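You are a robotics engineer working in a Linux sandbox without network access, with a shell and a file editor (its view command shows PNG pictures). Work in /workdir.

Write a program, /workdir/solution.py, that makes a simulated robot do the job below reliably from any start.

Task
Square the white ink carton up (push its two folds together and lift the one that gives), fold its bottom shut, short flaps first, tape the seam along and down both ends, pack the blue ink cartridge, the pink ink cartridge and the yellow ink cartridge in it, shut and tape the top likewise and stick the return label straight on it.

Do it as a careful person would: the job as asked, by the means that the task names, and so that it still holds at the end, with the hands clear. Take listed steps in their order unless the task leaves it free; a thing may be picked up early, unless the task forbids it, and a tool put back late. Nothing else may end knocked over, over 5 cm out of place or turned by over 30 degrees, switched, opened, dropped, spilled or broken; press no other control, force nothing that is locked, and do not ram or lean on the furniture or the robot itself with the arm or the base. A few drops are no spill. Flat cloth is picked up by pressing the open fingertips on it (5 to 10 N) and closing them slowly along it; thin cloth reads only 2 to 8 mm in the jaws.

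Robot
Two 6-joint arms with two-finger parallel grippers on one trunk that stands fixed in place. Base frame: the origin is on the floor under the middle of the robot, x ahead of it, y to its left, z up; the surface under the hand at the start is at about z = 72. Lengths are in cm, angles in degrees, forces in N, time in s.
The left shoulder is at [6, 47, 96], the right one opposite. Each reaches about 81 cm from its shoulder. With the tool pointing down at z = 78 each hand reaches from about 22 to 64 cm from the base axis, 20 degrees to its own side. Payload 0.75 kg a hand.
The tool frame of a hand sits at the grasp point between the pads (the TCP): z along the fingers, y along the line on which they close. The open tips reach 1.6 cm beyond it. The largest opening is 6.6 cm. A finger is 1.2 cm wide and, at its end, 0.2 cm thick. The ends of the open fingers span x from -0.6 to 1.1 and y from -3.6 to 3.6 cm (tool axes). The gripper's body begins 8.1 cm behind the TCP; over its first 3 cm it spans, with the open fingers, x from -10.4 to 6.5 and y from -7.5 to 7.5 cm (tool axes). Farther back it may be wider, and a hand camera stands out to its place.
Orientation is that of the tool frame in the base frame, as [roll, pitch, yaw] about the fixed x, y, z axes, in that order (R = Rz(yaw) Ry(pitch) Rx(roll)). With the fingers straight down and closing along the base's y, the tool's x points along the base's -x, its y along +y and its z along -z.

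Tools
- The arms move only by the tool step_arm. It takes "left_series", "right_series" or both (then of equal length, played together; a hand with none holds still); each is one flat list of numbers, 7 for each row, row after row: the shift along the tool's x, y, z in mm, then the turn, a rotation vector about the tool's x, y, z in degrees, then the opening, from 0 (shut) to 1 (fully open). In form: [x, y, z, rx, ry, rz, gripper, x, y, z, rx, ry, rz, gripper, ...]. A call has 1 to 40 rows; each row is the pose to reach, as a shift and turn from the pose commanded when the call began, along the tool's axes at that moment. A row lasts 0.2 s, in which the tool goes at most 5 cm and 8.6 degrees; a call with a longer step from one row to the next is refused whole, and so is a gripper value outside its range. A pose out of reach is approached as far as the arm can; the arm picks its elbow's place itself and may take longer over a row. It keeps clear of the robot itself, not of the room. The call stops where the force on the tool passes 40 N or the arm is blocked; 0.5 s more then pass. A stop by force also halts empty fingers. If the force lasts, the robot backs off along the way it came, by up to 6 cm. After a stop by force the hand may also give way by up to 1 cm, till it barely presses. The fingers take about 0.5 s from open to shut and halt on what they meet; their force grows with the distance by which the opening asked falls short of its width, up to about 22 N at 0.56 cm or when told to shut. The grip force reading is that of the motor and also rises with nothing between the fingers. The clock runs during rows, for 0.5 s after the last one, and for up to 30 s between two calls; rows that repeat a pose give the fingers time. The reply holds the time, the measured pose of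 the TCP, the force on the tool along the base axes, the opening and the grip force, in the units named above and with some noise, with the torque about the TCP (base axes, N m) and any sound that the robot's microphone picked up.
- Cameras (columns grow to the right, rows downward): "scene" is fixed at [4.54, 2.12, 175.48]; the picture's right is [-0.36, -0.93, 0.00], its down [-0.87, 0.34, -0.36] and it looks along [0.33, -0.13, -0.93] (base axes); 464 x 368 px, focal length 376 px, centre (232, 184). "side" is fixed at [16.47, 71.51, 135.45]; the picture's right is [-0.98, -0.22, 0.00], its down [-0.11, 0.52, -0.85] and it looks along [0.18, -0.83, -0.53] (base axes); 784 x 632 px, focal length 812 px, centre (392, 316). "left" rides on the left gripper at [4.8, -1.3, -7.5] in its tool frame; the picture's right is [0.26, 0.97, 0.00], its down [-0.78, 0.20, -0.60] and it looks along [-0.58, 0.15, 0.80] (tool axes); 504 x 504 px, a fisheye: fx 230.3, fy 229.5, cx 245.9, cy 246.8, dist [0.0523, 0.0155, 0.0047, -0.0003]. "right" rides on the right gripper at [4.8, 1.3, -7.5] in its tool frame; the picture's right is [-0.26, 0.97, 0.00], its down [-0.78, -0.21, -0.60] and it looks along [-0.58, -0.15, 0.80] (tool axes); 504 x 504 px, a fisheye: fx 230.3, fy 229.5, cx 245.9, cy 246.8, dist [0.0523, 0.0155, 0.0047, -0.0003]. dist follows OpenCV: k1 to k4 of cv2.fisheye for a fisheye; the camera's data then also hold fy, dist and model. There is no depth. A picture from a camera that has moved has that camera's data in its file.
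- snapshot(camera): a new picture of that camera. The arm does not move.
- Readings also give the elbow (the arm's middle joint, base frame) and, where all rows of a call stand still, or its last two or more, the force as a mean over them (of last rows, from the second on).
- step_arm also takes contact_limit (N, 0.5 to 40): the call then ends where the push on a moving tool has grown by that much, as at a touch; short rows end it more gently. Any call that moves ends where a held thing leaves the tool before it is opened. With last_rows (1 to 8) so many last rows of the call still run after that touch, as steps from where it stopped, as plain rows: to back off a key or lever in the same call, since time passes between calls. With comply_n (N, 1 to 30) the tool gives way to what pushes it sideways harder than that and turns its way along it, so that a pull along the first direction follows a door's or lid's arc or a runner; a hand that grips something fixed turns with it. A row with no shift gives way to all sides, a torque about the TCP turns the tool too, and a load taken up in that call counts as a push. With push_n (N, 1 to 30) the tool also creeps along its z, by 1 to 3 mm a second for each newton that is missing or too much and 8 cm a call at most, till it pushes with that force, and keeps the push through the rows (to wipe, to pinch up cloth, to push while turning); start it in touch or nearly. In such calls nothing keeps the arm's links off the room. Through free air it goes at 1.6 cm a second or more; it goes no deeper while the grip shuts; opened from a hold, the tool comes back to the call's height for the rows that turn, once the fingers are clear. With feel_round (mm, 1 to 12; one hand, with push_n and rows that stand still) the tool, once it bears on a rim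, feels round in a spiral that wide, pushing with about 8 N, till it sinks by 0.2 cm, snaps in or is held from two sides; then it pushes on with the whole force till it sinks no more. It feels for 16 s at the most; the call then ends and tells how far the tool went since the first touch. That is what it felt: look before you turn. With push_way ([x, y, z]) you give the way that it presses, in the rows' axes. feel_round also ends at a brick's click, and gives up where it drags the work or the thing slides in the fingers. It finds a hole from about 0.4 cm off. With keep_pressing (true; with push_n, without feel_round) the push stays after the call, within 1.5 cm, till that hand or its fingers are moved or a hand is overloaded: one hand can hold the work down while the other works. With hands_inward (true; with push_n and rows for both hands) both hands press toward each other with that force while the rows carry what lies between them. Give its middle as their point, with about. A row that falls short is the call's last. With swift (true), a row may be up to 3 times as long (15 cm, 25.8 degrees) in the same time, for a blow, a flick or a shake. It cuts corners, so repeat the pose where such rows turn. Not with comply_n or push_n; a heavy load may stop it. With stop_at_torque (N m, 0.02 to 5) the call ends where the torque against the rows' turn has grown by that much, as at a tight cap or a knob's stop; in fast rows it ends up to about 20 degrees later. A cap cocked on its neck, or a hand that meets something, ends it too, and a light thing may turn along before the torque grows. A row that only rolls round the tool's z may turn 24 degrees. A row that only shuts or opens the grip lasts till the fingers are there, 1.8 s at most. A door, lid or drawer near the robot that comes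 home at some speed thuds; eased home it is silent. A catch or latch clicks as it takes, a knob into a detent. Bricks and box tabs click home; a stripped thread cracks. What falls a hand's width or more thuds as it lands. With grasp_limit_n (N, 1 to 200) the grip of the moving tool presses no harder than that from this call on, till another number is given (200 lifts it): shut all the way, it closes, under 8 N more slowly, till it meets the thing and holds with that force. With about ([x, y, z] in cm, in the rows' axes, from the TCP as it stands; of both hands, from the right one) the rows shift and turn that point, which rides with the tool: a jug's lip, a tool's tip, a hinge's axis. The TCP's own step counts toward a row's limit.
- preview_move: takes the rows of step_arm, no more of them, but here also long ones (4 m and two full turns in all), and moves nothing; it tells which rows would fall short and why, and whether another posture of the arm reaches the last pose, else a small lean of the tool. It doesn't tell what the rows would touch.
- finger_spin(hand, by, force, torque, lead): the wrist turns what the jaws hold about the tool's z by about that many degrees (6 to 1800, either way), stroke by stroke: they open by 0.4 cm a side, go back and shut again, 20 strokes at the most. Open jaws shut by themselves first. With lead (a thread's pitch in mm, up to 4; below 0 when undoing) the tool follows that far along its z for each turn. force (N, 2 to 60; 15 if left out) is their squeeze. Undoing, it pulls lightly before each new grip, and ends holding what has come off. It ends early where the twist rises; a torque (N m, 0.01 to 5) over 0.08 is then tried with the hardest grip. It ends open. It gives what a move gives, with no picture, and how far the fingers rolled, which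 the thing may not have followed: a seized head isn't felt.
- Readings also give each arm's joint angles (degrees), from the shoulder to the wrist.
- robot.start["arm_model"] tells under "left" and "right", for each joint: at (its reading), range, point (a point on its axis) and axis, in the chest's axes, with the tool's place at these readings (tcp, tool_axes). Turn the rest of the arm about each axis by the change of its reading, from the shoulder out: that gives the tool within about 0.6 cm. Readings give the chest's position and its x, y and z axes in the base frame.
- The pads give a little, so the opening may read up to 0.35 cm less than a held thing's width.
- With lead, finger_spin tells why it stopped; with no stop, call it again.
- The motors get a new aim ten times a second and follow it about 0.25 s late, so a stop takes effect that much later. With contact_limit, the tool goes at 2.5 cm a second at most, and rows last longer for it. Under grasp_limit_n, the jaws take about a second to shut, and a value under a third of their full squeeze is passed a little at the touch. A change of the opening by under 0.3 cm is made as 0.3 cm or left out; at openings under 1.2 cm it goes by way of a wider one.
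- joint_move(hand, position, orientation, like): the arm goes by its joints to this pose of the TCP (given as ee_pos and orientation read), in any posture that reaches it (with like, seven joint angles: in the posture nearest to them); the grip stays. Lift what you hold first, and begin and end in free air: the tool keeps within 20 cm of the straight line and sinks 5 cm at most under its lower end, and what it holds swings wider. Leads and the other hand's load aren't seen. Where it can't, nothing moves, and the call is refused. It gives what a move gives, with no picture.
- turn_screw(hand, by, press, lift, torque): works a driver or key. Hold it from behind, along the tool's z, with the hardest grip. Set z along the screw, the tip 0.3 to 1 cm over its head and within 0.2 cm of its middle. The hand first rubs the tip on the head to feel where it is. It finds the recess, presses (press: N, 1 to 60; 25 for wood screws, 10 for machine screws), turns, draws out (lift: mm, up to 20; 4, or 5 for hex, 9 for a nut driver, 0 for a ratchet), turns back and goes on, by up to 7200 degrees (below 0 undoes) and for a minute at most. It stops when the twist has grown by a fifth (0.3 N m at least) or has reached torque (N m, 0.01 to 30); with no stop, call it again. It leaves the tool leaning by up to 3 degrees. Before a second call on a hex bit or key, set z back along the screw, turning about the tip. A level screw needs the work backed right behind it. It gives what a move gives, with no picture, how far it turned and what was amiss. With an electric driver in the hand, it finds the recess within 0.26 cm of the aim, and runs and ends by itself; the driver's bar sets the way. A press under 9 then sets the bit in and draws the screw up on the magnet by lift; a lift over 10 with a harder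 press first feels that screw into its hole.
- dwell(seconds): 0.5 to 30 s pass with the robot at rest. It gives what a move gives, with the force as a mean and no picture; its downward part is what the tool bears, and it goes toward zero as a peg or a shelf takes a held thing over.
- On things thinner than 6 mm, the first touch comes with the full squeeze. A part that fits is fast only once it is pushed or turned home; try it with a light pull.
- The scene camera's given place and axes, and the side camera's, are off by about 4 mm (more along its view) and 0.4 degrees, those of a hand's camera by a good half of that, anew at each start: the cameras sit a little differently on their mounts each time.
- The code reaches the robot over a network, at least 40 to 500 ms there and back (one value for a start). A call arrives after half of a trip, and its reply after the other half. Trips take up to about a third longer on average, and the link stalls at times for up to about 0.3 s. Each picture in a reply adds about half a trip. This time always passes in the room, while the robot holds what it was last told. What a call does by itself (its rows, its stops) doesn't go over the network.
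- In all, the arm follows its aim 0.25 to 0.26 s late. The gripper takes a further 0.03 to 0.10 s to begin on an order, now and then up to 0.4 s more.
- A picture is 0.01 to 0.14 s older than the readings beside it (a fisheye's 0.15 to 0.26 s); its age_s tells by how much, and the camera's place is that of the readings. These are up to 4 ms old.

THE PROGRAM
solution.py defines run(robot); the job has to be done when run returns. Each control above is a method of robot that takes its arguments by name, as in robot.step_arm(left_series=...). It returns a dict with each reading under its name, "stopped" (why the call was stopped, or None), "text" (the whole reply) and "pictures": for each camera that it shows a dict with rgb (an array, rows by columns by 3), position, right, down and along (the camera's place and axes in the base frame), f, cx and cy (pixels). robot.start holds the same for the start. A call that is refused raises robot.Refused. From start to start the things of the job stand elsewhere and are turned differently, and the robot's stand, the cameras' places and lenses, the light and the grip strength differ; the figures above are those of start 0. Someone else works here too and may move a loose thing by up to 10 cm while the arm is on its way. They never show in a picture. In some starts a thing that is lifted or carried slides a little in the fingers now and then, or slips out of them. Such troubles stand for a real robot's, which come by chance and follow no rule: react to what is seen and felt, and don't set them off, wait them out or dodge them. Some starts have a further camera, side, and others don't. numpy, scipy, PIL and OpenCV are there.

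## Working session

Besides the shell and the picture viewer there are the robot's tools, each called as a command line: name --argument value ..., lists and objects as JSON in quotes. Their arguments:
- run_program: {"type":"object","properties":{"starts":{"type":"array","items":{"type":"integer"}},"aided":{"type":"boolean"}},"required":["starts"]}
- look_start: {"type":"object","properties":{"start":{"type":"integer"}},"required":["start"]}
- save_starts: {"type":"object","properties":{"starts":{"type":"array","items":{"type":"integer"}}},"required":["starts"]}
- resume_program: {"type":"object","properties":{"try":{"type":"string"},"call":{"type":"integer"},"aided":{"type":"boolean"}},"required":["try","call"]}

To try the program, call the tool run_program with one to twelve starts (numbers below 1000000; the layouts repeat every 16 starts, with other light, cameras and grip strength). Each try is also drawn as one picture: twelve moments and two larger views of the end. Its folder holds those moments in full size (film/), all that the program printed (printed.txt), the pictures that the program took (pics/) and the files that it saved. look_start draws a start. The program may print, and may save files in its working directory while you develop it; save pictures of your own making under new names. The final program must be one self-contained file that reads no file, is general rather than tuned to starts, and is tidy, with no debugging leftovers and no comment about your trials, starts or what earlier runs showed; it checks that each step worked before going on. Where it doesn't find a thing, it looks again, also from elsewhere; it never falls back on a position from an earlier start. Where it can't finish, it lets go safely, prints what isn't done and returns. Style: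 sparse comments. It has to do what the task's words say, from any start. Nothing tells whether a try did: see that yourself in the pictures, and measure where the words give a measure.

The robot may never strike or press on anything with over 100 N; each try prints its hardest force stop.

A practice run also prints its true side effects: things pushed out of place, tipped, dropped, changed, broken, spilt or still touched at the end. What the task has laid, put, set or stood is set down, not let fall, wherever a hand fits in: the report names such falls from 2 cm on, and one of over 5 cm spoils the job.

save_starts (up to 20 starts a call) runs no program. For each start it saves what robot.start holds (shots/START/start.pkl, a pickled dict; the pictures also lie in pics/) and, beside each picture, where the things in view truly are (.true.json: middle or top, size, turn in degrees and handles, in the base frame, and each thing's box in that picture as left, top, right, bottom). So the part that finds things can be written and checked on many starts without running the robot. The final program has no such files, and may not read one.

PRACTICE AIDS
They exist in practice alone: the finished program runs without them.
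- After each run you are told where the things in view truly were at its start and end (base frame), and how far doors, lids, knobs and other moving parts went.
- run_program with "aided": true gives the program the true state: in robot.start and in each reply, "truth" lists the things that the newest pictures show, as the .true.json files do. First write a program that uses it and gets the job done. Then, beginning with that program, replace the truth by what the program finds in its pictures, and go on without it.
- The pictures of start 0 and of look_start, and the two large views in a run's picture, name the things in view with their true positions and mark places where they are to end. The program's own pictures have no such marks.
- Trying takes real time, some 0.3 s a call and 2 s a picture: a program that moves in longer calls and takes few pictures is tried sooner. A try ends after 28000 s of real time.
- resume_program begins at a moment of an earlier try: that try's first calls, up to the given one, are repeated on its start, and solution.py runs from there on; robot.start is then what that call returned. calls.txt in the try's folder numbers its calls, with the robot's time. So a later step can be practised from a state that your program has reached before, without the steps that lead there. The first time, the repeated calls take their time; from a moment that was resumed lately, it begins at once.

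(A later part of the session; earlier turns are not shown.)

```bash
cd /workdir; cat dev/rig.py
```

```text
NOTHING = np.zeros((0, 3))
SOFTNESS = np.array([0.33, 0.29, 0.16, 0.8, 0.5, 3])


def toward(azimuth, tilt, roll=0):
    """Fingers leaning from straight down toward an azimuth; at roll 0 the housing is on top."""
    return rot(Z, azimuth) @ rot(Y, -tilt) @ np.diag([-1., 1, -1]) @ rot(Z, roll)


def tip_pose(p, R, point=TIP):
    return pose(np.asarray(p, float) - R @ point, R)


def strain(hand, paths, near):
    """How badly an arm follows each of some paths of poses, and the joint angles to begin with."""
    Q, spare = postures(hand, paths)
    cost = (overrun(Q, 8) + 0.1 * overrun(Q, 30)).sum(-1).max(-1) / 3 + np.maximum(0, 25 - np.abs(Q[..., 4])).max(-1) / 15
    cost += (3 * np.maximum(0, 1.5 - spare) + 0.1 * np.maximum(0, 5 - spare)).max(-1)
    cost += 20 * (np.abs(np.diff(Q, axis=-2)) > 150).any((-1, -2)) + np.abs(Q[..., 0, :] - near).sum(-1) / 1000
    side = cost.argmin(0)
    return cost.min(0), np.where(side[..., None], Q[1, ..., 0, :], Q[0, ..., 0, :])


def best_joints(hand, path, near):
    """Joint angles for the first of some poses, in the posture that serves them all."""
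    path = path if isinstance(path, list) else [path]
    return strain(hand, np.array([blend(A, B, s) for A, B in zip(path, path[1:]) for s in (0, 0.25, 0.5, 0.75)] + path[-1:]), near)[1]


def choose(rig, options, make, boxes, opening=0, spared=4, dislike=None, margin=1.5, cargo=None):
    """The option whose paths of poses suit the arms best and leave the hands most room, and what it costs."""
    options = list(options)
    made = [make(*option) for option in options]
    paths = {hand: np.array([path[hand] for path in made]) for hand in made[0]}
    cost = sum(strain(hand, P, rig.arms[hand].aim)[0] for hand, P in paths.items())
    cost = cost + [dislike(*option) if dislike else 0 for option in options]
    skin = hull(opening, spared) if cargo is None else np.vstack([hull(opening, spared), cargo])
    best, least = 0, math.inf
    for batch in np.array_split(np.argsort(cost), math.ceil(len(cost) / 30)):
        if cost[batch[0]] >= least:
            break
        total = cost[batch]
        for P in paths.values():
            points = skin @ P[batch, :, :3, :3].swapaxes(-1, -2) + P[batch, :, None, :3, 3]
            room = np.array([clearance(points, box).min(-1) for box in boxes])
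            total = total + np.maximum(0, margin - room).max(0) + 3 * np.maximum(0, 0.4 - room).sum(0)
        if total.min() < least:
            best, least = batch[total.argmin()], total.min()
    explain(rig, make, options[best], least, made[best], boxes, skin)  #D
    return options[best], least


def flatten(rows):
    return [round(float(v), 4) for move, opening in rows for v in (*move[:3, 3] * 10, *rotvec(move[:3, :3]), opening)]


def overrun(q, margin=0):
    return np.maximum(0, np.maximum(LIMITS[:, 0] + margin - q, q - LIMITS[:, 1] + margin))


class Arm:
    def __init__(self, hand):
        self.hand = hand
        self.offset, self.bias = np.zeros(6), np.zeros(6)
        self.mount = np.eye(4)
        self.grip = 1.
        self.point, self.push = TIP, np.zeros(3)
        self.load_at, self.load = TIP, 0.
        self.cargo = NOTHING

    def read(self, reply):
        get = lambda key: reply[f'{self.hand}_{key}']
        self.reading = pose(get('ee_pos'), Rotation.from_euler('xyz', get('orientation'), degrees=True).as_matrix())
        self.angles = np.delete(get('joint angles'), 2) * MIRROR[self.hand]
        self.opening, self.force = get('opening'), np.array(get('force'))

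    def restart(self, push=0 * Z):
        """Guesses the commanded pose, after the robot has changed it by itself."""
        self.sent, self.aim, self.push, self.adrift = self.command(self.q, 0, push), self.q, push, True

    @property
    def q(self):
        return self.angles + self.offset

    @property
    def at(self):
        return chain(self.hand, self.q)[0] @ inverse(chain(self.hand, self.angles)[0]) @ self.reading

    @property
    def goal(self):
        return chain(self.hand, self.aim)[0]

    @property
    def tip(self):
        return apply(self.at, TIP)

    @property
    def lag(self):
        return apply(self.goal, TIP) - self.tip

    def boxes(self):
        tool, points, _ = chain(self.hand, self.q)
        links = [span([-4, -4, -3], [4, 4, 33], pose(a, aim(b - a, Y))) for a, b in zip(points[1:3], points[2:4])]
        return hand_boxes(tool) + links

    def command(self, q, sense, push):
        """The pose to ask for, so that the joints get to q against friction, droop, load and push."""
        T, points, axes = chain(self.hand, q)
        moments = np.cross(apply(T, self.point) - points, push) + np.cross(apply(T, self.load_at) - points, self.load * Z)
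        give = SOFTNESS * (moments * axes).sum(1) / 100
        lever = np.linalg.norm((apply(T, [0, 0, -8]) - SHOULDER[self.hand])[:2]) / 30
        friction = np.array([0.15, 0.15 + 0.55 * lever, 0.39, 0.18, 0.25, 0.18])
        droop = np.array([-0.1, 0.85 - 0.8 * lever, -0.1, 0, 0, 0])
        return chain(self.hand, q - self.offset + self.bias + droop + give + sense * friction)[0]


class Rig:
    def __init__(self, robot):
        self.robot = robot
        self.arms = {hand: Arm(hand) for hand in HANDS}
        self.left, self.right = self.arms.values()
        self.scene_fix = np.eye(4)
        self.things, self.held, self.way_back, self.doubted, self.home = {}, None, None, None, None
        self.sounds, self.count = [], collections.Counter()
        self.read(robot.start)
        for arm in self.arms.values():
            arm.sent, arm.aim, arm.adrift = arm.reading, arm.q, False

    def read(self, reply):
        self.reply = reply
        self.sounds += re.findall(r'heard:(.*)', reply['text'])
        for arm in self.arms.values():
            arm.read(reply)
        return reply

    def plan(self, goals, speed, turn):
        """Joint rows through lists of goals: poses are reached in a line, joint angles by the joints."""
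        rows = [{hand: self.arms[hand].aim for hand in goals}]
        for k in range(max(map(len, goals.values()))):
            first = rows[-1]
            ends = {hand: path[min(k, len(path) - 1)] for hand, path in goals.items()}
            starts = {hand: chain(hand, q)[0] for hand, q in first.items()}
            done, stride = 0., 1.
            while done < 1 - 1e-9:
                stride = min(stride * 1.5, 1 - done)
                for _ in range(12):
                    row, load = {}, 0
                    for hand, end in ends.items():
                        last, s = rows[-1][hand], done + stride
                        if end.ndim == 1:
                            row[hand] = first[hand] + s * (end - first[hand])
                        else:
                            row[hand] = solve_joints(hand, blend(starts[hand], end, s), last)
                        shift, angle = gap(chain(hand, last)[0], chain(hand, row[hand])[0])
                        load = max(load, shift / speed, angle / turn, np.abs(row[hand] - last).max() / 13)
                    if load <= 1:
                        break
                    stride *= max(0.3, 0.97 / load)
                done += stride
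                rows.append(row)
        return rows

    def go(self, speed=2.5, turn=6., hold=2, grip=None, ease=False, push=None, options=None, **goals):
        """Moves one hand or both; tells whether all of the way was gone. With ease the jaws move in step with it."""
        rows = self.plan({hand: g if isinstance(g, list) else [g] for hand, g in goals.items()}, speed, turn)
        return self.follow(rows, hold, grip, ease, push, options)

    def follow(self, rows, hold=2, grip=None, ease=False, push=None, options=None):
        arms, moving = [self.arms[hand] for hand in rows[0]], len(rows) - 1
        changes = [(push or {}).get(arm.hand, arm.push) - arm.push for arm in arms]
        ramp = max(1, math.ceil(np.linalg.norm(changes, axis=1).max() / 4))
        rows += [rows[-1]] * (max(0, ramp - moving) + max(1, 2 * hold))
        senses, steps = np.zeros((len(arms), 6)), []
        for k, (last, row) in enumerate(zip(rows, rows[1:]), 1):
            senses = np.clip(senses + [(row[hand] - last[hand]) / 0.12 for hand in row], -1, 1) * (k < len(rows) - 1)
            steps.append([])
            for arm, sense, change in zip(arms, senses, changes):
                force = arm.push + change * min(1, k / ramp)
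                opening = np.interp(k if ease else moving, [0, moving], [arm.grip, (grip or {}).get(arm.hand, arm.grip)])
                steps[-1].append((arm.command(row[arm.hand], sense, force), row[arm.hand], force, opening))
        return self.play(arms, steps, options or {})

    def play(self, arms, steps, options):
        """Sends steps of pose, joints, push and opening; goes on after stops that only tell of jaws losing touch."""
        for _ in range(12):
            rows, last = [], [arm.sent for arm in arms]
            for step in steps:
                parts = 1 + int(np.max([np.divide(gap(T, end[0]), [4.8, 8.4]) for T, end in zip(last, step)]))
                rows += [[(blend(T, end[0], (i + 1) / parts), *end[1:]) for T, end in zip(last, step)] for i in range(parts)]
                last = [end[0] for end in step]
            series = {arm.hand + '_series': flatten((inverse(arm.sent) @ T, opening) for T, _, _, opening in column)
                      for arm, column in zip(arms, zip(*rows[:40]))}
            reply = self.read(self.robot.step_arm(**series, **options))
            short = re.search(r'out of reach.*?row (\d+)', reply['text'])
            slipped = re.search(r'stopped in row (\d+).*held thing left', reply['text'])
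            done = int((slipped or short)[1]) if slipped or short else min(40, len(rows))
            for arm, reached in zip(arms, rows[done - 1]):
                arm.sent, arm.aim, arm.push, arm.grip = reached
                if np.abs(arm.q - arm.aim).max() > 25:
                    arm.aim = solve_joints(arm.hand, arm.goal, arm.q)
            for arm in self.arms.values() if reply['stopped'] else ():
                arm.restart()
            if short or reply['stopped'] and not slipped:
                return False
            steps = rows[max(0, done - 2):] if slipped or reply['stopped'] else rows[done:]
            if not steps:
                return True
        return False

    def press(self, arm, goal, way, force, still):
        """Moves a hand by what it lacks to a pose, and some rows longer, while the robot keeps up a push one way."""
        move = inverse(arm.at) @ goal
        count = 1 + int(gap(arm.at, goal)[0] / 0.6)
        rows = flatten((blend(np.eye(4), move, min(1, (k + 1) / count)), arm.grip) for k in range(count + still))
        self.read(self.robot.step_arm(**{arm.hand + '_series': rows}, push_n=force, push_way=(way @ arm.at[:3, :3]).tolist()))
        arm.restart((force + 2) * way)

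    def swing(self, grip=None, speed=3.5, **goals):
        """Goes by the joints, round what is in the way, to joint angles, a pose or the first of some poses."""
        ends = {hand: g if np.shape(g) == (6,) else best_joints(hand, g, self.arms[hand].aim) for hand, g in goals.items()}
        for part in (1, 0.5, 0.3):
            self.travel(ends, grip, part * speed)
            for arm in map(self.arms.get, ends):
                if arm.adrift:
                    self.cross(arm, arm.aim)
            if max(np.abs(self.arms[hand].q - end).max() for hand, end in ends.items()) < 12:
                return
        raise Again('an arm did not get where it should')

    def travel(self, ends, grip, speed):
        paths = {}
        for hand, end in ends.items():
            other = self.arms[HANDS[hand == 'left']]
            boxes = self.room()
            for q in (other.aim, ends.get(other.hand, other.aim)):
                boxes += hand_boxes(chain(other.hand, q)[0])
            paths[hand] = route(self.arms[hand], end, boxes)
        count = max(map(len, paths.values()))
        rows = self.plan({hand: path if len(path) == count else np.linspace(self.arms[hand].aim, path[0], count + 1)[1:] for hand, path in paths.items()}, speed, 7.5)
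        straight = lambda row: [hand for hand in row if abs(row[hand][4]) < 12]
        runs = [list(run) for _, run in itertools.groupby(rows, key=lambda row: bool(straight(row)))]
        for run, after in zip(runs, [*runs[1:], rows[-1:]]):
            if straight(run[0]):
                for hand in {hand for row in run for hand in straight(row)}:
                    self.cross(self.arms[hand], after[0][hand])
            elif not self.follow([{hand: self.arms[hand].aim for hand in paths}, *run], grip=grip):
                return

    def cross(self, arm, q):
        """Leads an arm by its joints: that works near a straight wrist too, and leaves no doubt about the commanded pose."""
        T = arm.command(q, 0, arm.push)
        try:
            self.read(self.robot.joint_move(hand=arm.hand, position=T[:3, 3].tolist(), like=np.insert((q - arm.offset) * MIRROR[arm.hand], 2, 0).tolist(),
                                            orientation=Rotation.from_matrix(T[:3, :3]).as_euler('xyz', degrees=True).tolist()))
            arm.sent, arm.aim, arm.adrift = T, q, False
        except self.robot.Refused:
            print('  !! refused')  #D
            self.go(**{arm.hand: q})

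    def boxes(self, *but):
        return [thing.box() for name, thing in self.things.items() if name not in (*but, self.held)]

    def room(self, *but):
        return FURNITURE + self.boxes(*but)

    def wait(self, seconds):
        self.read(self.robot.dwell(seconds=seconds))

    def heard(self, sound):
        """How often a sound was heard since last asked."""
        count = sum(len(re.findall(r'\b' + sound, line)) for line in self.sounds)
        self.sounds = [line.replace(sound, '') for line in self.sounds]
        return count

    def jaws(self, wait=3, options=None, **openings):
        return self.go(hold=wait, grip=openings, options=options, **{hand: self.arms[hand].aim for hand in openings})

    def learn(self, *hands):
        """In free air: takes what the joints still lack as their bias."""
        for hand in hands:
            arm = self.arms[hand]
            if np.abs(arm.aim - arm.q).max() < 4:
                arm.bias, arm.aim = arm.bias + arm.aim - arm.q, arm.q

    def picture(self, camera):
        return self.placed(camera, self.robot.snapshot(camera=camera)['pictures'][camera])

    def placed(self, name, picture):
        camera = Camera(picture)
        camera.name = name
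        if name in HANDS:
            arm = self.arms[name]
            camera.angles = arm.angles
            camera.in_hand = inverse(chain(name, arm.angles)[0]) @ camera.T
            camera.T = chain(name, arm.q)[0] @ arm.mount @ camera.in_hand
        else:
            camera.T = camera.T @ self.scene_fix
        return camera


def hull(opening, spared=0):
    """Points on the surface of a hand, in its tool frame, save for so many cm of the fingertips."""
    points = [[0.35 + edge * (0.55 + 0.32 * back), side * (3.3 * opening + 0.2 + 0.38 * back), 1.6 - back]
              for back in np.arange(spared, 7.5, 1.2) for edge in (-1, 0, 1) for side in (-1, 1)]
    return np.vstack([points, *[box_points(box, 2.2) for box in HAND_PARTS]])


def clearance(points, box):
    frame, half = box
    outside = np.abs(apply(inverse(frame), points)) - half
    return (np.linalg.norm(np.maximum(outside, 0), axis=-1) + np.minimum(outside.max(-1), 0)).min(-1)


def span(low, high, frame=np.eye(4)):
    low, high = np.asarray(low, float), np.asarray(high, float)
    return frame @ pose((low + high) / 2), (high - low) / 2


def box_points(box, step=4):
    frame, half = box
    grid = np.meshgrid(*[np.linspace(-h, h, 1 + math.ceil(2 * h / step)) for h in half])
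    points = np.stack(grid, -1).reshape(-1, 3)
    return apply(frame, points[(np.abs(points) > half - 1e-6).any(1)])


FURNITURE = [span([-35, -70, 76.5], [15, 70, 83.5]), span([0, -150, 0], [150, 150, TABLE]), span([-35, -36, 83.5], [15, 36, 97])]
HAND_PARTS = [span([-2.7, -7.6, -10.2], [2, 7.6, -7.4]), span([-11, -2.2, -13.5], [-4, 2.2, -9]), span([4.3, -2.2, -10], [6.5, 2.2, -7]),
              span([-2, -2, -22], [2, 2, -12])]
HAND_BOXES = [span([-2, -4, -7], [2.5, 4, 1.6]), span([-11, -7.5, -14], [6.5, 7.5, -7]), span([-3, -3, -25], [3, 3, -14])]


def hand_boxes(T):
    return [(T @ frame, half) for frame, half in HAND_BOXES]


def bodies(hand, Q, points):
    """Where points of a hand, and its forearm, are at many sets of joint angles."""
    Q = np.atleast_2d(Q)
    turned = lambda axes, *angles: Rotation.from_euler(axes, np.column_stack(angles), degrees=True).as_matrix()
    elbow = SHOULDER[hand] + turned('ZY', Q[:, 0], Q[:, 1] + CRANK)[..., 2] * UPPER
    fore = turned('ZY', Q[:, 0], Q[:, 1] + Q[:, 2] - 90)
    tool = fore @ turned('XYX', *Q[:, 3:].T) @ TOOL_AT_ZERO
    tcp = elbow + fore[..., 0] * FORE + tool[..., 2] * HAND
    sleeve = np.array([[x, y, z] for x in (12, 18, 24, 30) for y in (-2.5, 2.5) for z in (-2.5, 2.5)])
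    return np.concatenate([points @ tool.transpose(0, 2, 1) + tcp[:, None], sleeve @ fore.transpose(0, 2, 1) + elbow[:, None]], 1)


def route(arm, end, boxes, margin=2.5):
    """Joint angles by way of which an arm gets to others with the most room."""
    start, points = arm.aim, np.vstack([hull(arm.grip)[::2], arm.cargo])
    room = lambda P: np.array([clearance(P, box) for box in boxes])
    rims = bodies(arm.hand, [start, end], points)
    at_rims = room(rims)

    def lack(path):
        Q = np.vstack([np.linspace(a, b, 2 + int(np.abs(b - a).max() / 5)) for a, b in zip([start, *path], path)])
        P = bodies(arm.hand, Q, points)
        away = np.linalg.norm(P[:, None] - rims, axis=-1).max(-1)
        needed = np.minimum(margin, (at_rims[:, None] - 0.3 + 0.1 * away).min(-1))
        return (needed - room(P)).max()

    random = np.random.default_rng(0)
    best, least = [end], lack([end])
    for reach in (8, 16, 28, 45):
        vias = start + (end - start) * random.uniform([0, 0.5], [0.5, 1], (50, 2))[..., None]
        vias += reach * (random.normal(size=(50, 2, 6)) * [0.5, 0.4, 0.5, 0.3, 0.6, 0.3] + [0, -0.8, 0, 0, 0, 0])
        paths = [[*np.clip(via, LIMITS[:, 0] + 8, LIMITS[:, 1] - 8), end] for via in vias]
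        for path in sorted(paths, key=lambda path: np.abs(np.diff([start, *path], axis=0)).max(1).sum()):
            if least <= 0:
                return best
            if (found := lack(path)) < least:
                best, least = path, found
    print('  !! no route', arm.hand, least)  #D
    return best
```

```bash
cd /workdir; cat dev/things.py dev/find.py
```

```text
HALF, CARD, FLAP, LENGTH = np.array([11.15, 7.68]), 0.35, 7.5, 12.55
RIM = {'down': 17.4, 'up': 9.95}
WORKING, FOLDING, CLEAR = np.array([[39.5, -10.5, 139], [40, -6.5, 128], [49.5, 6, 0]])
SPOT = np.array([42., -9])
OTHER = {'left': 'right', 'right': 'left', 'short': 'long', 'long': 'short'}
FACING = {'left': np.eye(4), 'right': pose(R=rot(Z, 180))}
ORIENTATIONS = [(azimuth, tilt, roll) for azimuth in range(0, 360, 15) for tilt in (0, 13, 22, 31, 40, 50, 60)
                for roll in range(0, 360, 30) if tilt or not roll]
KINDS, WIDTH = ('short', 'long'), {'short': HALF[1], 'long': HALF[0]}
CARTRIDGE, LABEL = np.array([1.5, 4.5, 2.6]), np.array([5.7, 3.8])
COLOURS = ('blue', 'pink', 'yellow')
CARTRIDGES = [colour + ' cartridge' for colour in COLOURS]


class Failed(Exception):
    pass


    """A step is to be begun anew."""


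class Thing:
    """Something that stands or lies on the table, placed by x, y, yaw and perhaps further numbers."""
    height, spread, yaws, marks, view = TABLE, [3, 3, 8], range(0, 360, 15), 0, None

    def __init__(self, x, y, yaw):
        self.numbers, self.frame = np.array([x, y, yaw]), placed(x, y, self.height, yaw)

    def at(self, numbers):
        return type(self)(*numbers)

    def box(self):
        return self.frame @ self.body[0], self.body[1]

    def solids(self):
        return [corners(self.box())]

    def cover(self):
        return [self.box()]

    def seen(self, view):
        return view.pale

    def guesses(self):
        return [self.numbers]

    def found(self, rig, view, wide=False):
        """The thing as a view shows it, near this place or anywhere; None if it doesn't."""
        known = view.free(rig, [box for name in set(self.hiders) & set(rig.things) - {self.name, rig.held} for box in rig.things[name].cover()])
        starts = [[*x[:2], yaw, *x[3:]] for x in self.guesses() for yaw in (self.yaws if wide else x[2] + np.array([0, -10, 10]))]
        seen = closed(self.seen(view) * known, view.pixels(self.marks / 2))
        area, quality, x = view.locate(seen, known, lambda x: self.at(x).solids(), starts, self.spread, 45 if wide else 12)
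        thing = self.at(x)
        thing.view, thing.area = view, area
        thing.quality = rig.fitted = quality  #D
        return thing if quality > 0.5 else None


class Leaflet(Thing):
    name, yaws, hiders = 'leaflet', range(-30, 31, 15), ()
    body = span([0, -21.1, 0], [0.3, 21.1, 29.7], pose(R=rot(Y, 30)))


class Label(Thing):
    """The label on its feeder, x from its free end into the feeder."""
    name, height, yaws, marks, hiders = 'label', 79.5, range(-60, 61, 15), 2, ('leaflet', 'carton')
    body = span([-5.7, -6, -7.5], [8.6, 6, 0])

    def at(self, numbers):
        return Label(*numbers[:2], wrap(numbers[2], 180))

    def solids(self):
        return [corners(span([*-LABEL, 0], [*LABEL, 0], self.frame))]

    def seen(self, view):
        return view.pale * ramp(view.bright, 0.55, 0.85)


class Gun(Thing):
    """The lying tape gun; its frame is in the roller, x away from the handle."""
    name, height, hiders = 'gun', 74.9, ('leaflet', 'carton')
    body = span([-29.5, -1.2, -2.9], [1.2, 11.3, 2.9])

    def solids(self):
        return [apply(self.frame, part) for part in GUN_BLUE]

    def cover(self):
        return [span([-29.4, 2, -1.5], [-15, 8, 1.5], self.frame), span([-15.5, 1, -2.6], [-5.5, 11, 2.6], self.frame), span([-6, -1, -2.6], [1, 4, 2.6], self.frame)]

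    def seen(self, view):
        return view.tints['blue']


class Cartridge(Thing):
    height, yaws, marks, body = TABLE + CARTRIDGE[2], range(0, 180, 20), 0.8, span(-CARTRIDGE, CARTRIDGE)
    hiders = ('leaflet', 'label', 'carton', 'gun', *CARTRIDGES)

    def __init__(self, colour, *numbers):
        super().__init__(*numbers)
        self.colour, self.name = colour, colour + ' cartridge'

    def at(self, numbers):
        return Cartridge(self.colour, *numbers)

    def seen(self, view):
        own = view.tints[self.colour]
        rest = np.maximum(view.pale, ramp(-view.bright, -0.36, -0.26)) * (1 + own - sum(view.tints.values()))
        return np.maximum(own, rest * grown(blur(own, 1) > 0.4, view.pixels(3)))


class Flat(Thing):
    """The lying carton: its frame is under the middle of the wall that stays on the table, x along the folds."""
    name, spread, yaws, hiders = 'carton', [3, 3, 8, 12], range(-45, 46, 9), ('leaflet', 'label', 'gun', *CARTRIDGES)

    def __init__(self, x, y, yaw, skew=2.):
        super().__init__(x, y, yaw)
        self.numbers, self.skew = np.array([x, y, yaw, skew]), abs(skew)

    def rise(self, skew=None):
        return np.array([0, -15 * cos(skew or self.skew), 0.35 + 15 * sin(skew or self.skew)])

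    def box(self):
        return span([-LENGTH, self.rise()[1] - 11.2, 0], [LENGTH, 11.2, self.rise()[2] + CARD], self.frame)

    def solids(self):
        wall = corners(span([-LENGTH, -11.1, 0], [LENGTH, 11.1, CARD]))
        return [apply(self.frame, np.vstack([wall, wall + self.rise()]))]

    def guesses(self):
        return [[*self.numbers[:3], skew] for skew in (self.skew, 2, 35)]


class Carton(Thing):
    """The standing carton: its frame lies level with the short flaps' hinges, x toward the left hand's end."""
    name, yaws, hiders = 'carton', range(10, 190, 6), Flat.hiders

    def __init__(self, way, x, y, yaw, skew=90., *angles):
        self.way, self.middle, self.yaw, self.skew = way, np.array([x, y]), wrap(yaw - 100, 180) + 100, skew
        self.frame = placed(x, y, TABLE + RIM[way], self.yaw)
        self.bent = dict(zip(itertools.product(HANDS, KINDS), angles or [0] * 4))

    @property
    def numbers(self):
        return np.array([*self.middle, self.yaw, self.skew, *self.bent.values()])

    @property
    def spread(self):
        return [3, 3, 8, 10 if self.way == 'down' else 3, *[0.05 if angle > 89 or abs(angle) < 1 else 12 for angle in self.bent.values()]]

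    @property
    def marks(self):
        return 10 * (min(self.bent.values()) > 89)

    def at(self, numbers):
        return Carton(self.way, *numbers, *self.numbers[len(numbers):])

    def bend(self, **angles):
        self.bent.update({(hand, kind): angle for hand in HANDS for kind, angle in angles.items()})

    def hinge(self, hand, kind):
        """A flap's frame: x out of the carton, y along the hinge."""
        if kind == 'short':
            return self.frame @ FACING[hand] @ placed(HALF[0], 0, 0, self.skew - 90)
        side = -1 if self.yaw > 90 else 1
        return self.frame @ FACING[hand] @ placed(side * HALF[1] * cos(self.skew), side * HALF[1] * sin(self.skew), 0.4, side * 90)

    def flaps(self, *kinds):
        return [span([-CARD / 2, -WIDTH[kind], 0], [CARD / 2, WIDTH[kind], FLAP], self.hinge(hand, kind) @ pose(R=rot(Y, -angle)))
                for (hand, kind), angle in self.bent.items() if kind in kinds]

    def walls(self):
        return [span([-CARD / 2, -WIDTH[kind], -RIM[self.way]], [CARD / 2, WIDTH[kind], 0], self.hinge(hand, kind)) for hand, kind in self.bent]

    def cover(self):
        return self.walls() + self.flaps(*KINDS)

    def solids(self):
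        parts = [corners(box) for box in self.cover()]
        return parts + [np.vstack(parts[:4])] * (self.way == 'up')

    def box(self, flaps=True):
        out = 0.3 + flaps * FLAP * sin(-min(0, *self.bent.values()))
        above = flaps * (1 + FLAP * cos(min(90, *map(abs, self.bent.values()))))
        half = HALF * [1, sin(self.skew)] + [HALF[1] * abs(cos(self.skew)) + out, out]
        return span([*-half, -RIM[self.way]], [*half, above], self.frame)

    def beyond(self, hand, kind):
        """The other hand's half of the room."""
        return span([-40, -40, -20], [-WIDTH[OTHER[kind]] - 0.7, 40, 40], self.hinge(hand, kind))

    def guesses(self):
        return [self.numbers + np.eye(8)[3] * self.spread[3] * more for more in (0, -1, 1, -2, 2)]


LOOKOUTS = [np.array([waist, -8, 92, 0, 88, roll]) for waist, roll in ((20, 0), (45, 90), (0, -90))]


def views(rig):
    """Views of the table: with the arms out of the way, then from the hands."""
    rig.swing(**PARKED)
    yield View(rig.picture('scene'))
    for angles in LOOKOUTS:
        rig.swing(**{hand: angles * MIRROR[hand] for hand in HANDS})
        yield from (View(rig.picture(hand)) for hand in HANDS)


def find(rig, *guesses):
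    """Looks for a thing, which may be as any of the guesses has it, and notes where the others are now."""
    name = guesses[0].name
    rig.things[name] = guesses[0]
    for view in views(rig):
        for wide in (False, True):
            if fits := [thing for guess in guesses if (thing := guess.found(rig, view, wide))]:
                rig.things[name] = thing = max(fits, key=lambda thing: thing.area)
                for other in rig.things.values() if view.camera.name == 'scene' else ():
                    rig.things[other.name] = other is not thing and other.found(rig, view) or other
                report(rig, 'find', thing, guesses[0], wide)  #D
                return thing
            print('  !! not found', name, view.camera.name, wide, rig.fitted)  #D
    raise Failed(f'the {name} is not to be seen')


def apart(a, b):
    return np.linalg.norm(a.numbers[:2] - b.numbers[:2]) > 1.3 or abs(wrap(a.numbers[2] - b.numbers[2], 180)) > 8


def confirm(rig, thing, camera='scene'):
    """Makes sure that a thing was not moved while the hands were on their way."""
    doubted, rig.doubted = rig.doubted, None
    if not doubted or doubted.name != thing.name or apart(doubted, thing):
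        seen = thing.found(rig, View(rig.picture(camera)))
        report(rig, 'confirm', seen, thing, camera)  #D
        if not seen or apart(seen, thing):
            rig.doubted, rig.things[thing.name] = thing, seen or thing
            raise Again(f'the {thing.name} has moved')


def approach(rig, thing, opening, camera='scene', **paths):
    rig.swing(**paths, grip={hand: opening for hand in paths})
    rig.learn(*paths)
    confirm(rig, thing, camera)


def survey(rig):
    if not (calibrate(rig) or calibrate(rig)):
        raise Failed('the arms and cameras do not agree')
    view = next(views(rig))
    rig.table, middle = see_table(view), (45, 0, 0)
    for guess in (Leaflet(95, 0, 0), Flat(*middle), Label(50, 30, 0), Gun(60, -40, 0), *[Cartridge(colour, 45, -25, 0) for colour in COLOURS]):
        rig.things[guess.name] = guess.found(rig, view, wide=True) or find(rig, guess)
        report(rig, 'survey', rig.things[guess.name], guess, '')  #D
    rig.home = rig.things['gun']
    return True


def brush(pixels):
    return cv2.getStructuringElement(cv2.MORPH_ELLIPSE, (2 * pixels + 1,) * 2)


def grown(mask, pixels):
    return cv2.dilate(np.uint8(mask), brush(pixels)) > 0


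def closed(image, pixels):
    return cv2.morphologyEx(np.float32(image), cv2.MORPH_CLOSE, brush(pixels))


def pixel_grid(camera):
    return np.dstack(np.indices(camera.rgb.shape[:2])[::-1])


def render(camera, solids, origin, size):
    """The joint silhouette of convex solids in a window of a picture."""
    fine = 4 if max(size) < 200 else 2
    mask = np.zeros(size[::-1] * fine, np.uint8)
    for solid in solids:
        pixels = (camera.project(solid) - origin + 0.5) * fine - 0.5
        cv2.fillConvexPoly(mask, cv2.convexHull(np.int32(pixels.clip(-9999, 9999) * 16)), 255, shift=4)
    return blur(cv2.resize(mask, size, interpolation=cv2.INTER_AREA).astype(np.float32) / 255, 0.6)


def search(camera, seen, known, solids, x, reach):
    """Slides a guess (x, y and further numbers) to where its silhouette best covers what is seen."""
    middle = np.vstack(solids(x)).mean(0)
    pixel = camera.project(middle)
    half = int(np.abs(camera.project(np.vstack(solids(x))) - pixel).max()) + 7
    sigma = max(1.5, half / 20)
    shape = blur(render(camera, solids(x), pixel - half, np.full(2, 2 * half + 1)), sigma)
    slid = lambda image, kernel: cv2.filter2D(image, -1, kernel, borderType=cv2.BORDER_CONSTANT)
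    near = render(camera, [disc(*middle[:2], reach, middle[2])], 0, np.array(seen.shape[::-1])) > 0.5
    _, score, _, best = cv2.minMaxLoc(2 * slid(blur(seen * known, sigma), shape) - slid(known, shape**2), np.uint8(near))
    return score, x + np.r_[(camera.on_plane(best, middle) - middle)[:2], 0 * x[2:]]


def settle(camera, seen, known, solids, start, spread):
    """Adjusts the numbers that place some solids till these cover what is seen; gives the area explained and its share."""
    x = start
    for sigma in (3, 1.5, 0.7):
        pixels = camera.project(np.vstack(solids(x)))
        low, high = np.int32(np.clip([pixels.min(0) - 3 * sigma - 6, pixels.max(0) + 3 * sigma + 6], 0, seen.shape[::-1]))
        if min(high - low) < 8:
            return 0, 0, x
        window, stride = np.s_[low[1]:high[1], low[0]:high[0]], math.ceil(sigma)
        shape = lambda x: render(camera, solids(x), low, high - low)
        errors = lambda x: np.r_[stride * blur((shape(x) - seen[window]) * known[window], sigma)[::stride, ::stride].ravel(), (x - start) / spread]
        travel = [np.abs(camera.project(np.vstack(solids(x + step))) - pixels).max() for step in np.diag(spread)]
        steps, error = np.diag(spread * sigma / np.maximum(travel, sigma)), errors(x)
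        for _ in range(8):
            slopes = np.column_stack([errors(x + step) - errors(x - step) for step in steps]) / 2
            move = np.linalg.lstsq(slopes, -error, rcond=None)[0]
            trials = [x + part * move @ steps for part in (0, 0.4, 1, 2)]
            last, (error, x) = error @ error, min(zip(map(errors, trials), trials), key=lambda pair: pair[0] @ pair[0])
            if error @ error > 0.998 * last:
                break
    covered = shape(x)
    explained = (known[window] * covered * (2 * seen[window] - covered)).sum()
    return explained, explained / ((known[window] * covered**2).sum() + 0.05 * covered.sum() + 1), x


def from_above(camera):
    """A fisheye's picture as that of a plain camera which looks straight down."""
    plain = Camera({'position': camera.T[:3, 3], 'right': -Y, 'down': -X, 'along': -Z, 'f': 110, 'cx': 220, 'cy': 220, 'rgb': np.zeros((440, 440))})
    places = plain.on_plane(pixel_grid(plain), TABLE * Z)
    plain.name, plain.rgb = camera.name, camera.sample(places, blur(camera.rgb, 0.8))
    return plain, plain.rays(pixel_grid(plain)) @ camera.T[:3, 2] > cos(59)


WOOD = np.array([0.77, 0.58, 0.29])


class View:
    """A picture's pixels, sorted by colour; the table's wood tells what white is."""

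    def __init__(self, camera):
        self.camera, self.valid = (camera, True) if camera.dist is None else from_above(camera)
        rgb, self.rays = self.camera.rgb, self.camera.rays(pixel_grid(self.camera))
        white = np.median(camera.rgb[is_wood(camera.rgb)], 0) / WOOD
        r, g, b = cv2.split(blur(np.float32(rgb / np.where(rgb > 250, rgb.clip(1), white)), 0.5))
        hue, warmth = np.degrees(np.arctan2(3**0.5 * (g - b), 2 * r - g - b)), (r - b) / (r + b + 0.06) / 0.43
        self.bright = np.maximum(r, g).clip(b)
        strong = ramp((self.bright - np.minimum(r, g).clip(None, b)) / (self.bright + 0.1), 0.2, 0.4)
        near = lambda angle, width: strong * ramp(width - np.abs(wrap(hue - angle)), -3, 3)
        burnt = (rgb[..., 0] > 240) & (warmth < 1.1)
        self.tints = {'blue': near(205, 40), 'pink': near(335, 27), 'yellow': near(65 - 12 * (warmth - 1).clip(0), 21) * ~burnt}
        self.pale = 1 - ramp(warmth, 0.2, 0.8)

    def pixels(self, length):
        return round(length * self.camera.focal[0] / (self.camera.T[2, 3] - TABLE - 4))

    def past(self, boxes, margin=0.):
        """The pixels that look past some boxes."""
        clear = np.ones(self.pale.shape, bool)
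        for frame, half in boxes:
            origin, rays = apply(inverse(frame), self.camera.T[:3, 3]), self.rays @ frame[:3, :3] + 1e-9
            a, b = (-half - margin - origin) / rays, (half + margin - origin) / rays
            clear &= np.minimum(a, b).max(-1).clip(0) >= np.maximum(a, b).min(-1)
        return clear

    def free(self, rig, boxes):
        """The pixels in which the table, or a thing on it, is hidden neither by some boxes nor by an arm."""
        arms = [box for arm in rig.arms.values() for box in arm.boxes()]
        hidden = grown(~self.past(arms, 1.5) & (self.pale > 0.4) & (self.bright < 0.6), 2)
        return self.valid & ~self.past([rig.table]) & self.past(boxes, 0.5) & ~hidden

    def locate(self, seen, known, solids, starts, spread, reach):
        """The best fit from some starts; that from the first is kept if it does about as well."""
        evidence, starts = (self.camera, np.float32(seen), np.float32(known), solids), np.array(starts, float)
        ranked = sorted((search(*evidence, x, reach) for x in starts), key=lambda pair: -pair[0])
        fits = [settle(*evidence, x, np.array(spread, float)) for x in (starts[0], *[x for _, x in ranked[:3]])]
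        return max(fits, key=lambda fit: fit[0] * (1.04 if fit is fits[0] else 1))


def see_table(view):
    bare = ~grown((view.pale > 0.05) | (view.bright < 0.5), 2)
    low, high = np.percentile(view.camera.on_plane(pixel_grid(view.camera)[bare], TABLE * Z), [0.2, 99.8], 0)
    return span(low - 0.01 * Z, high)
```

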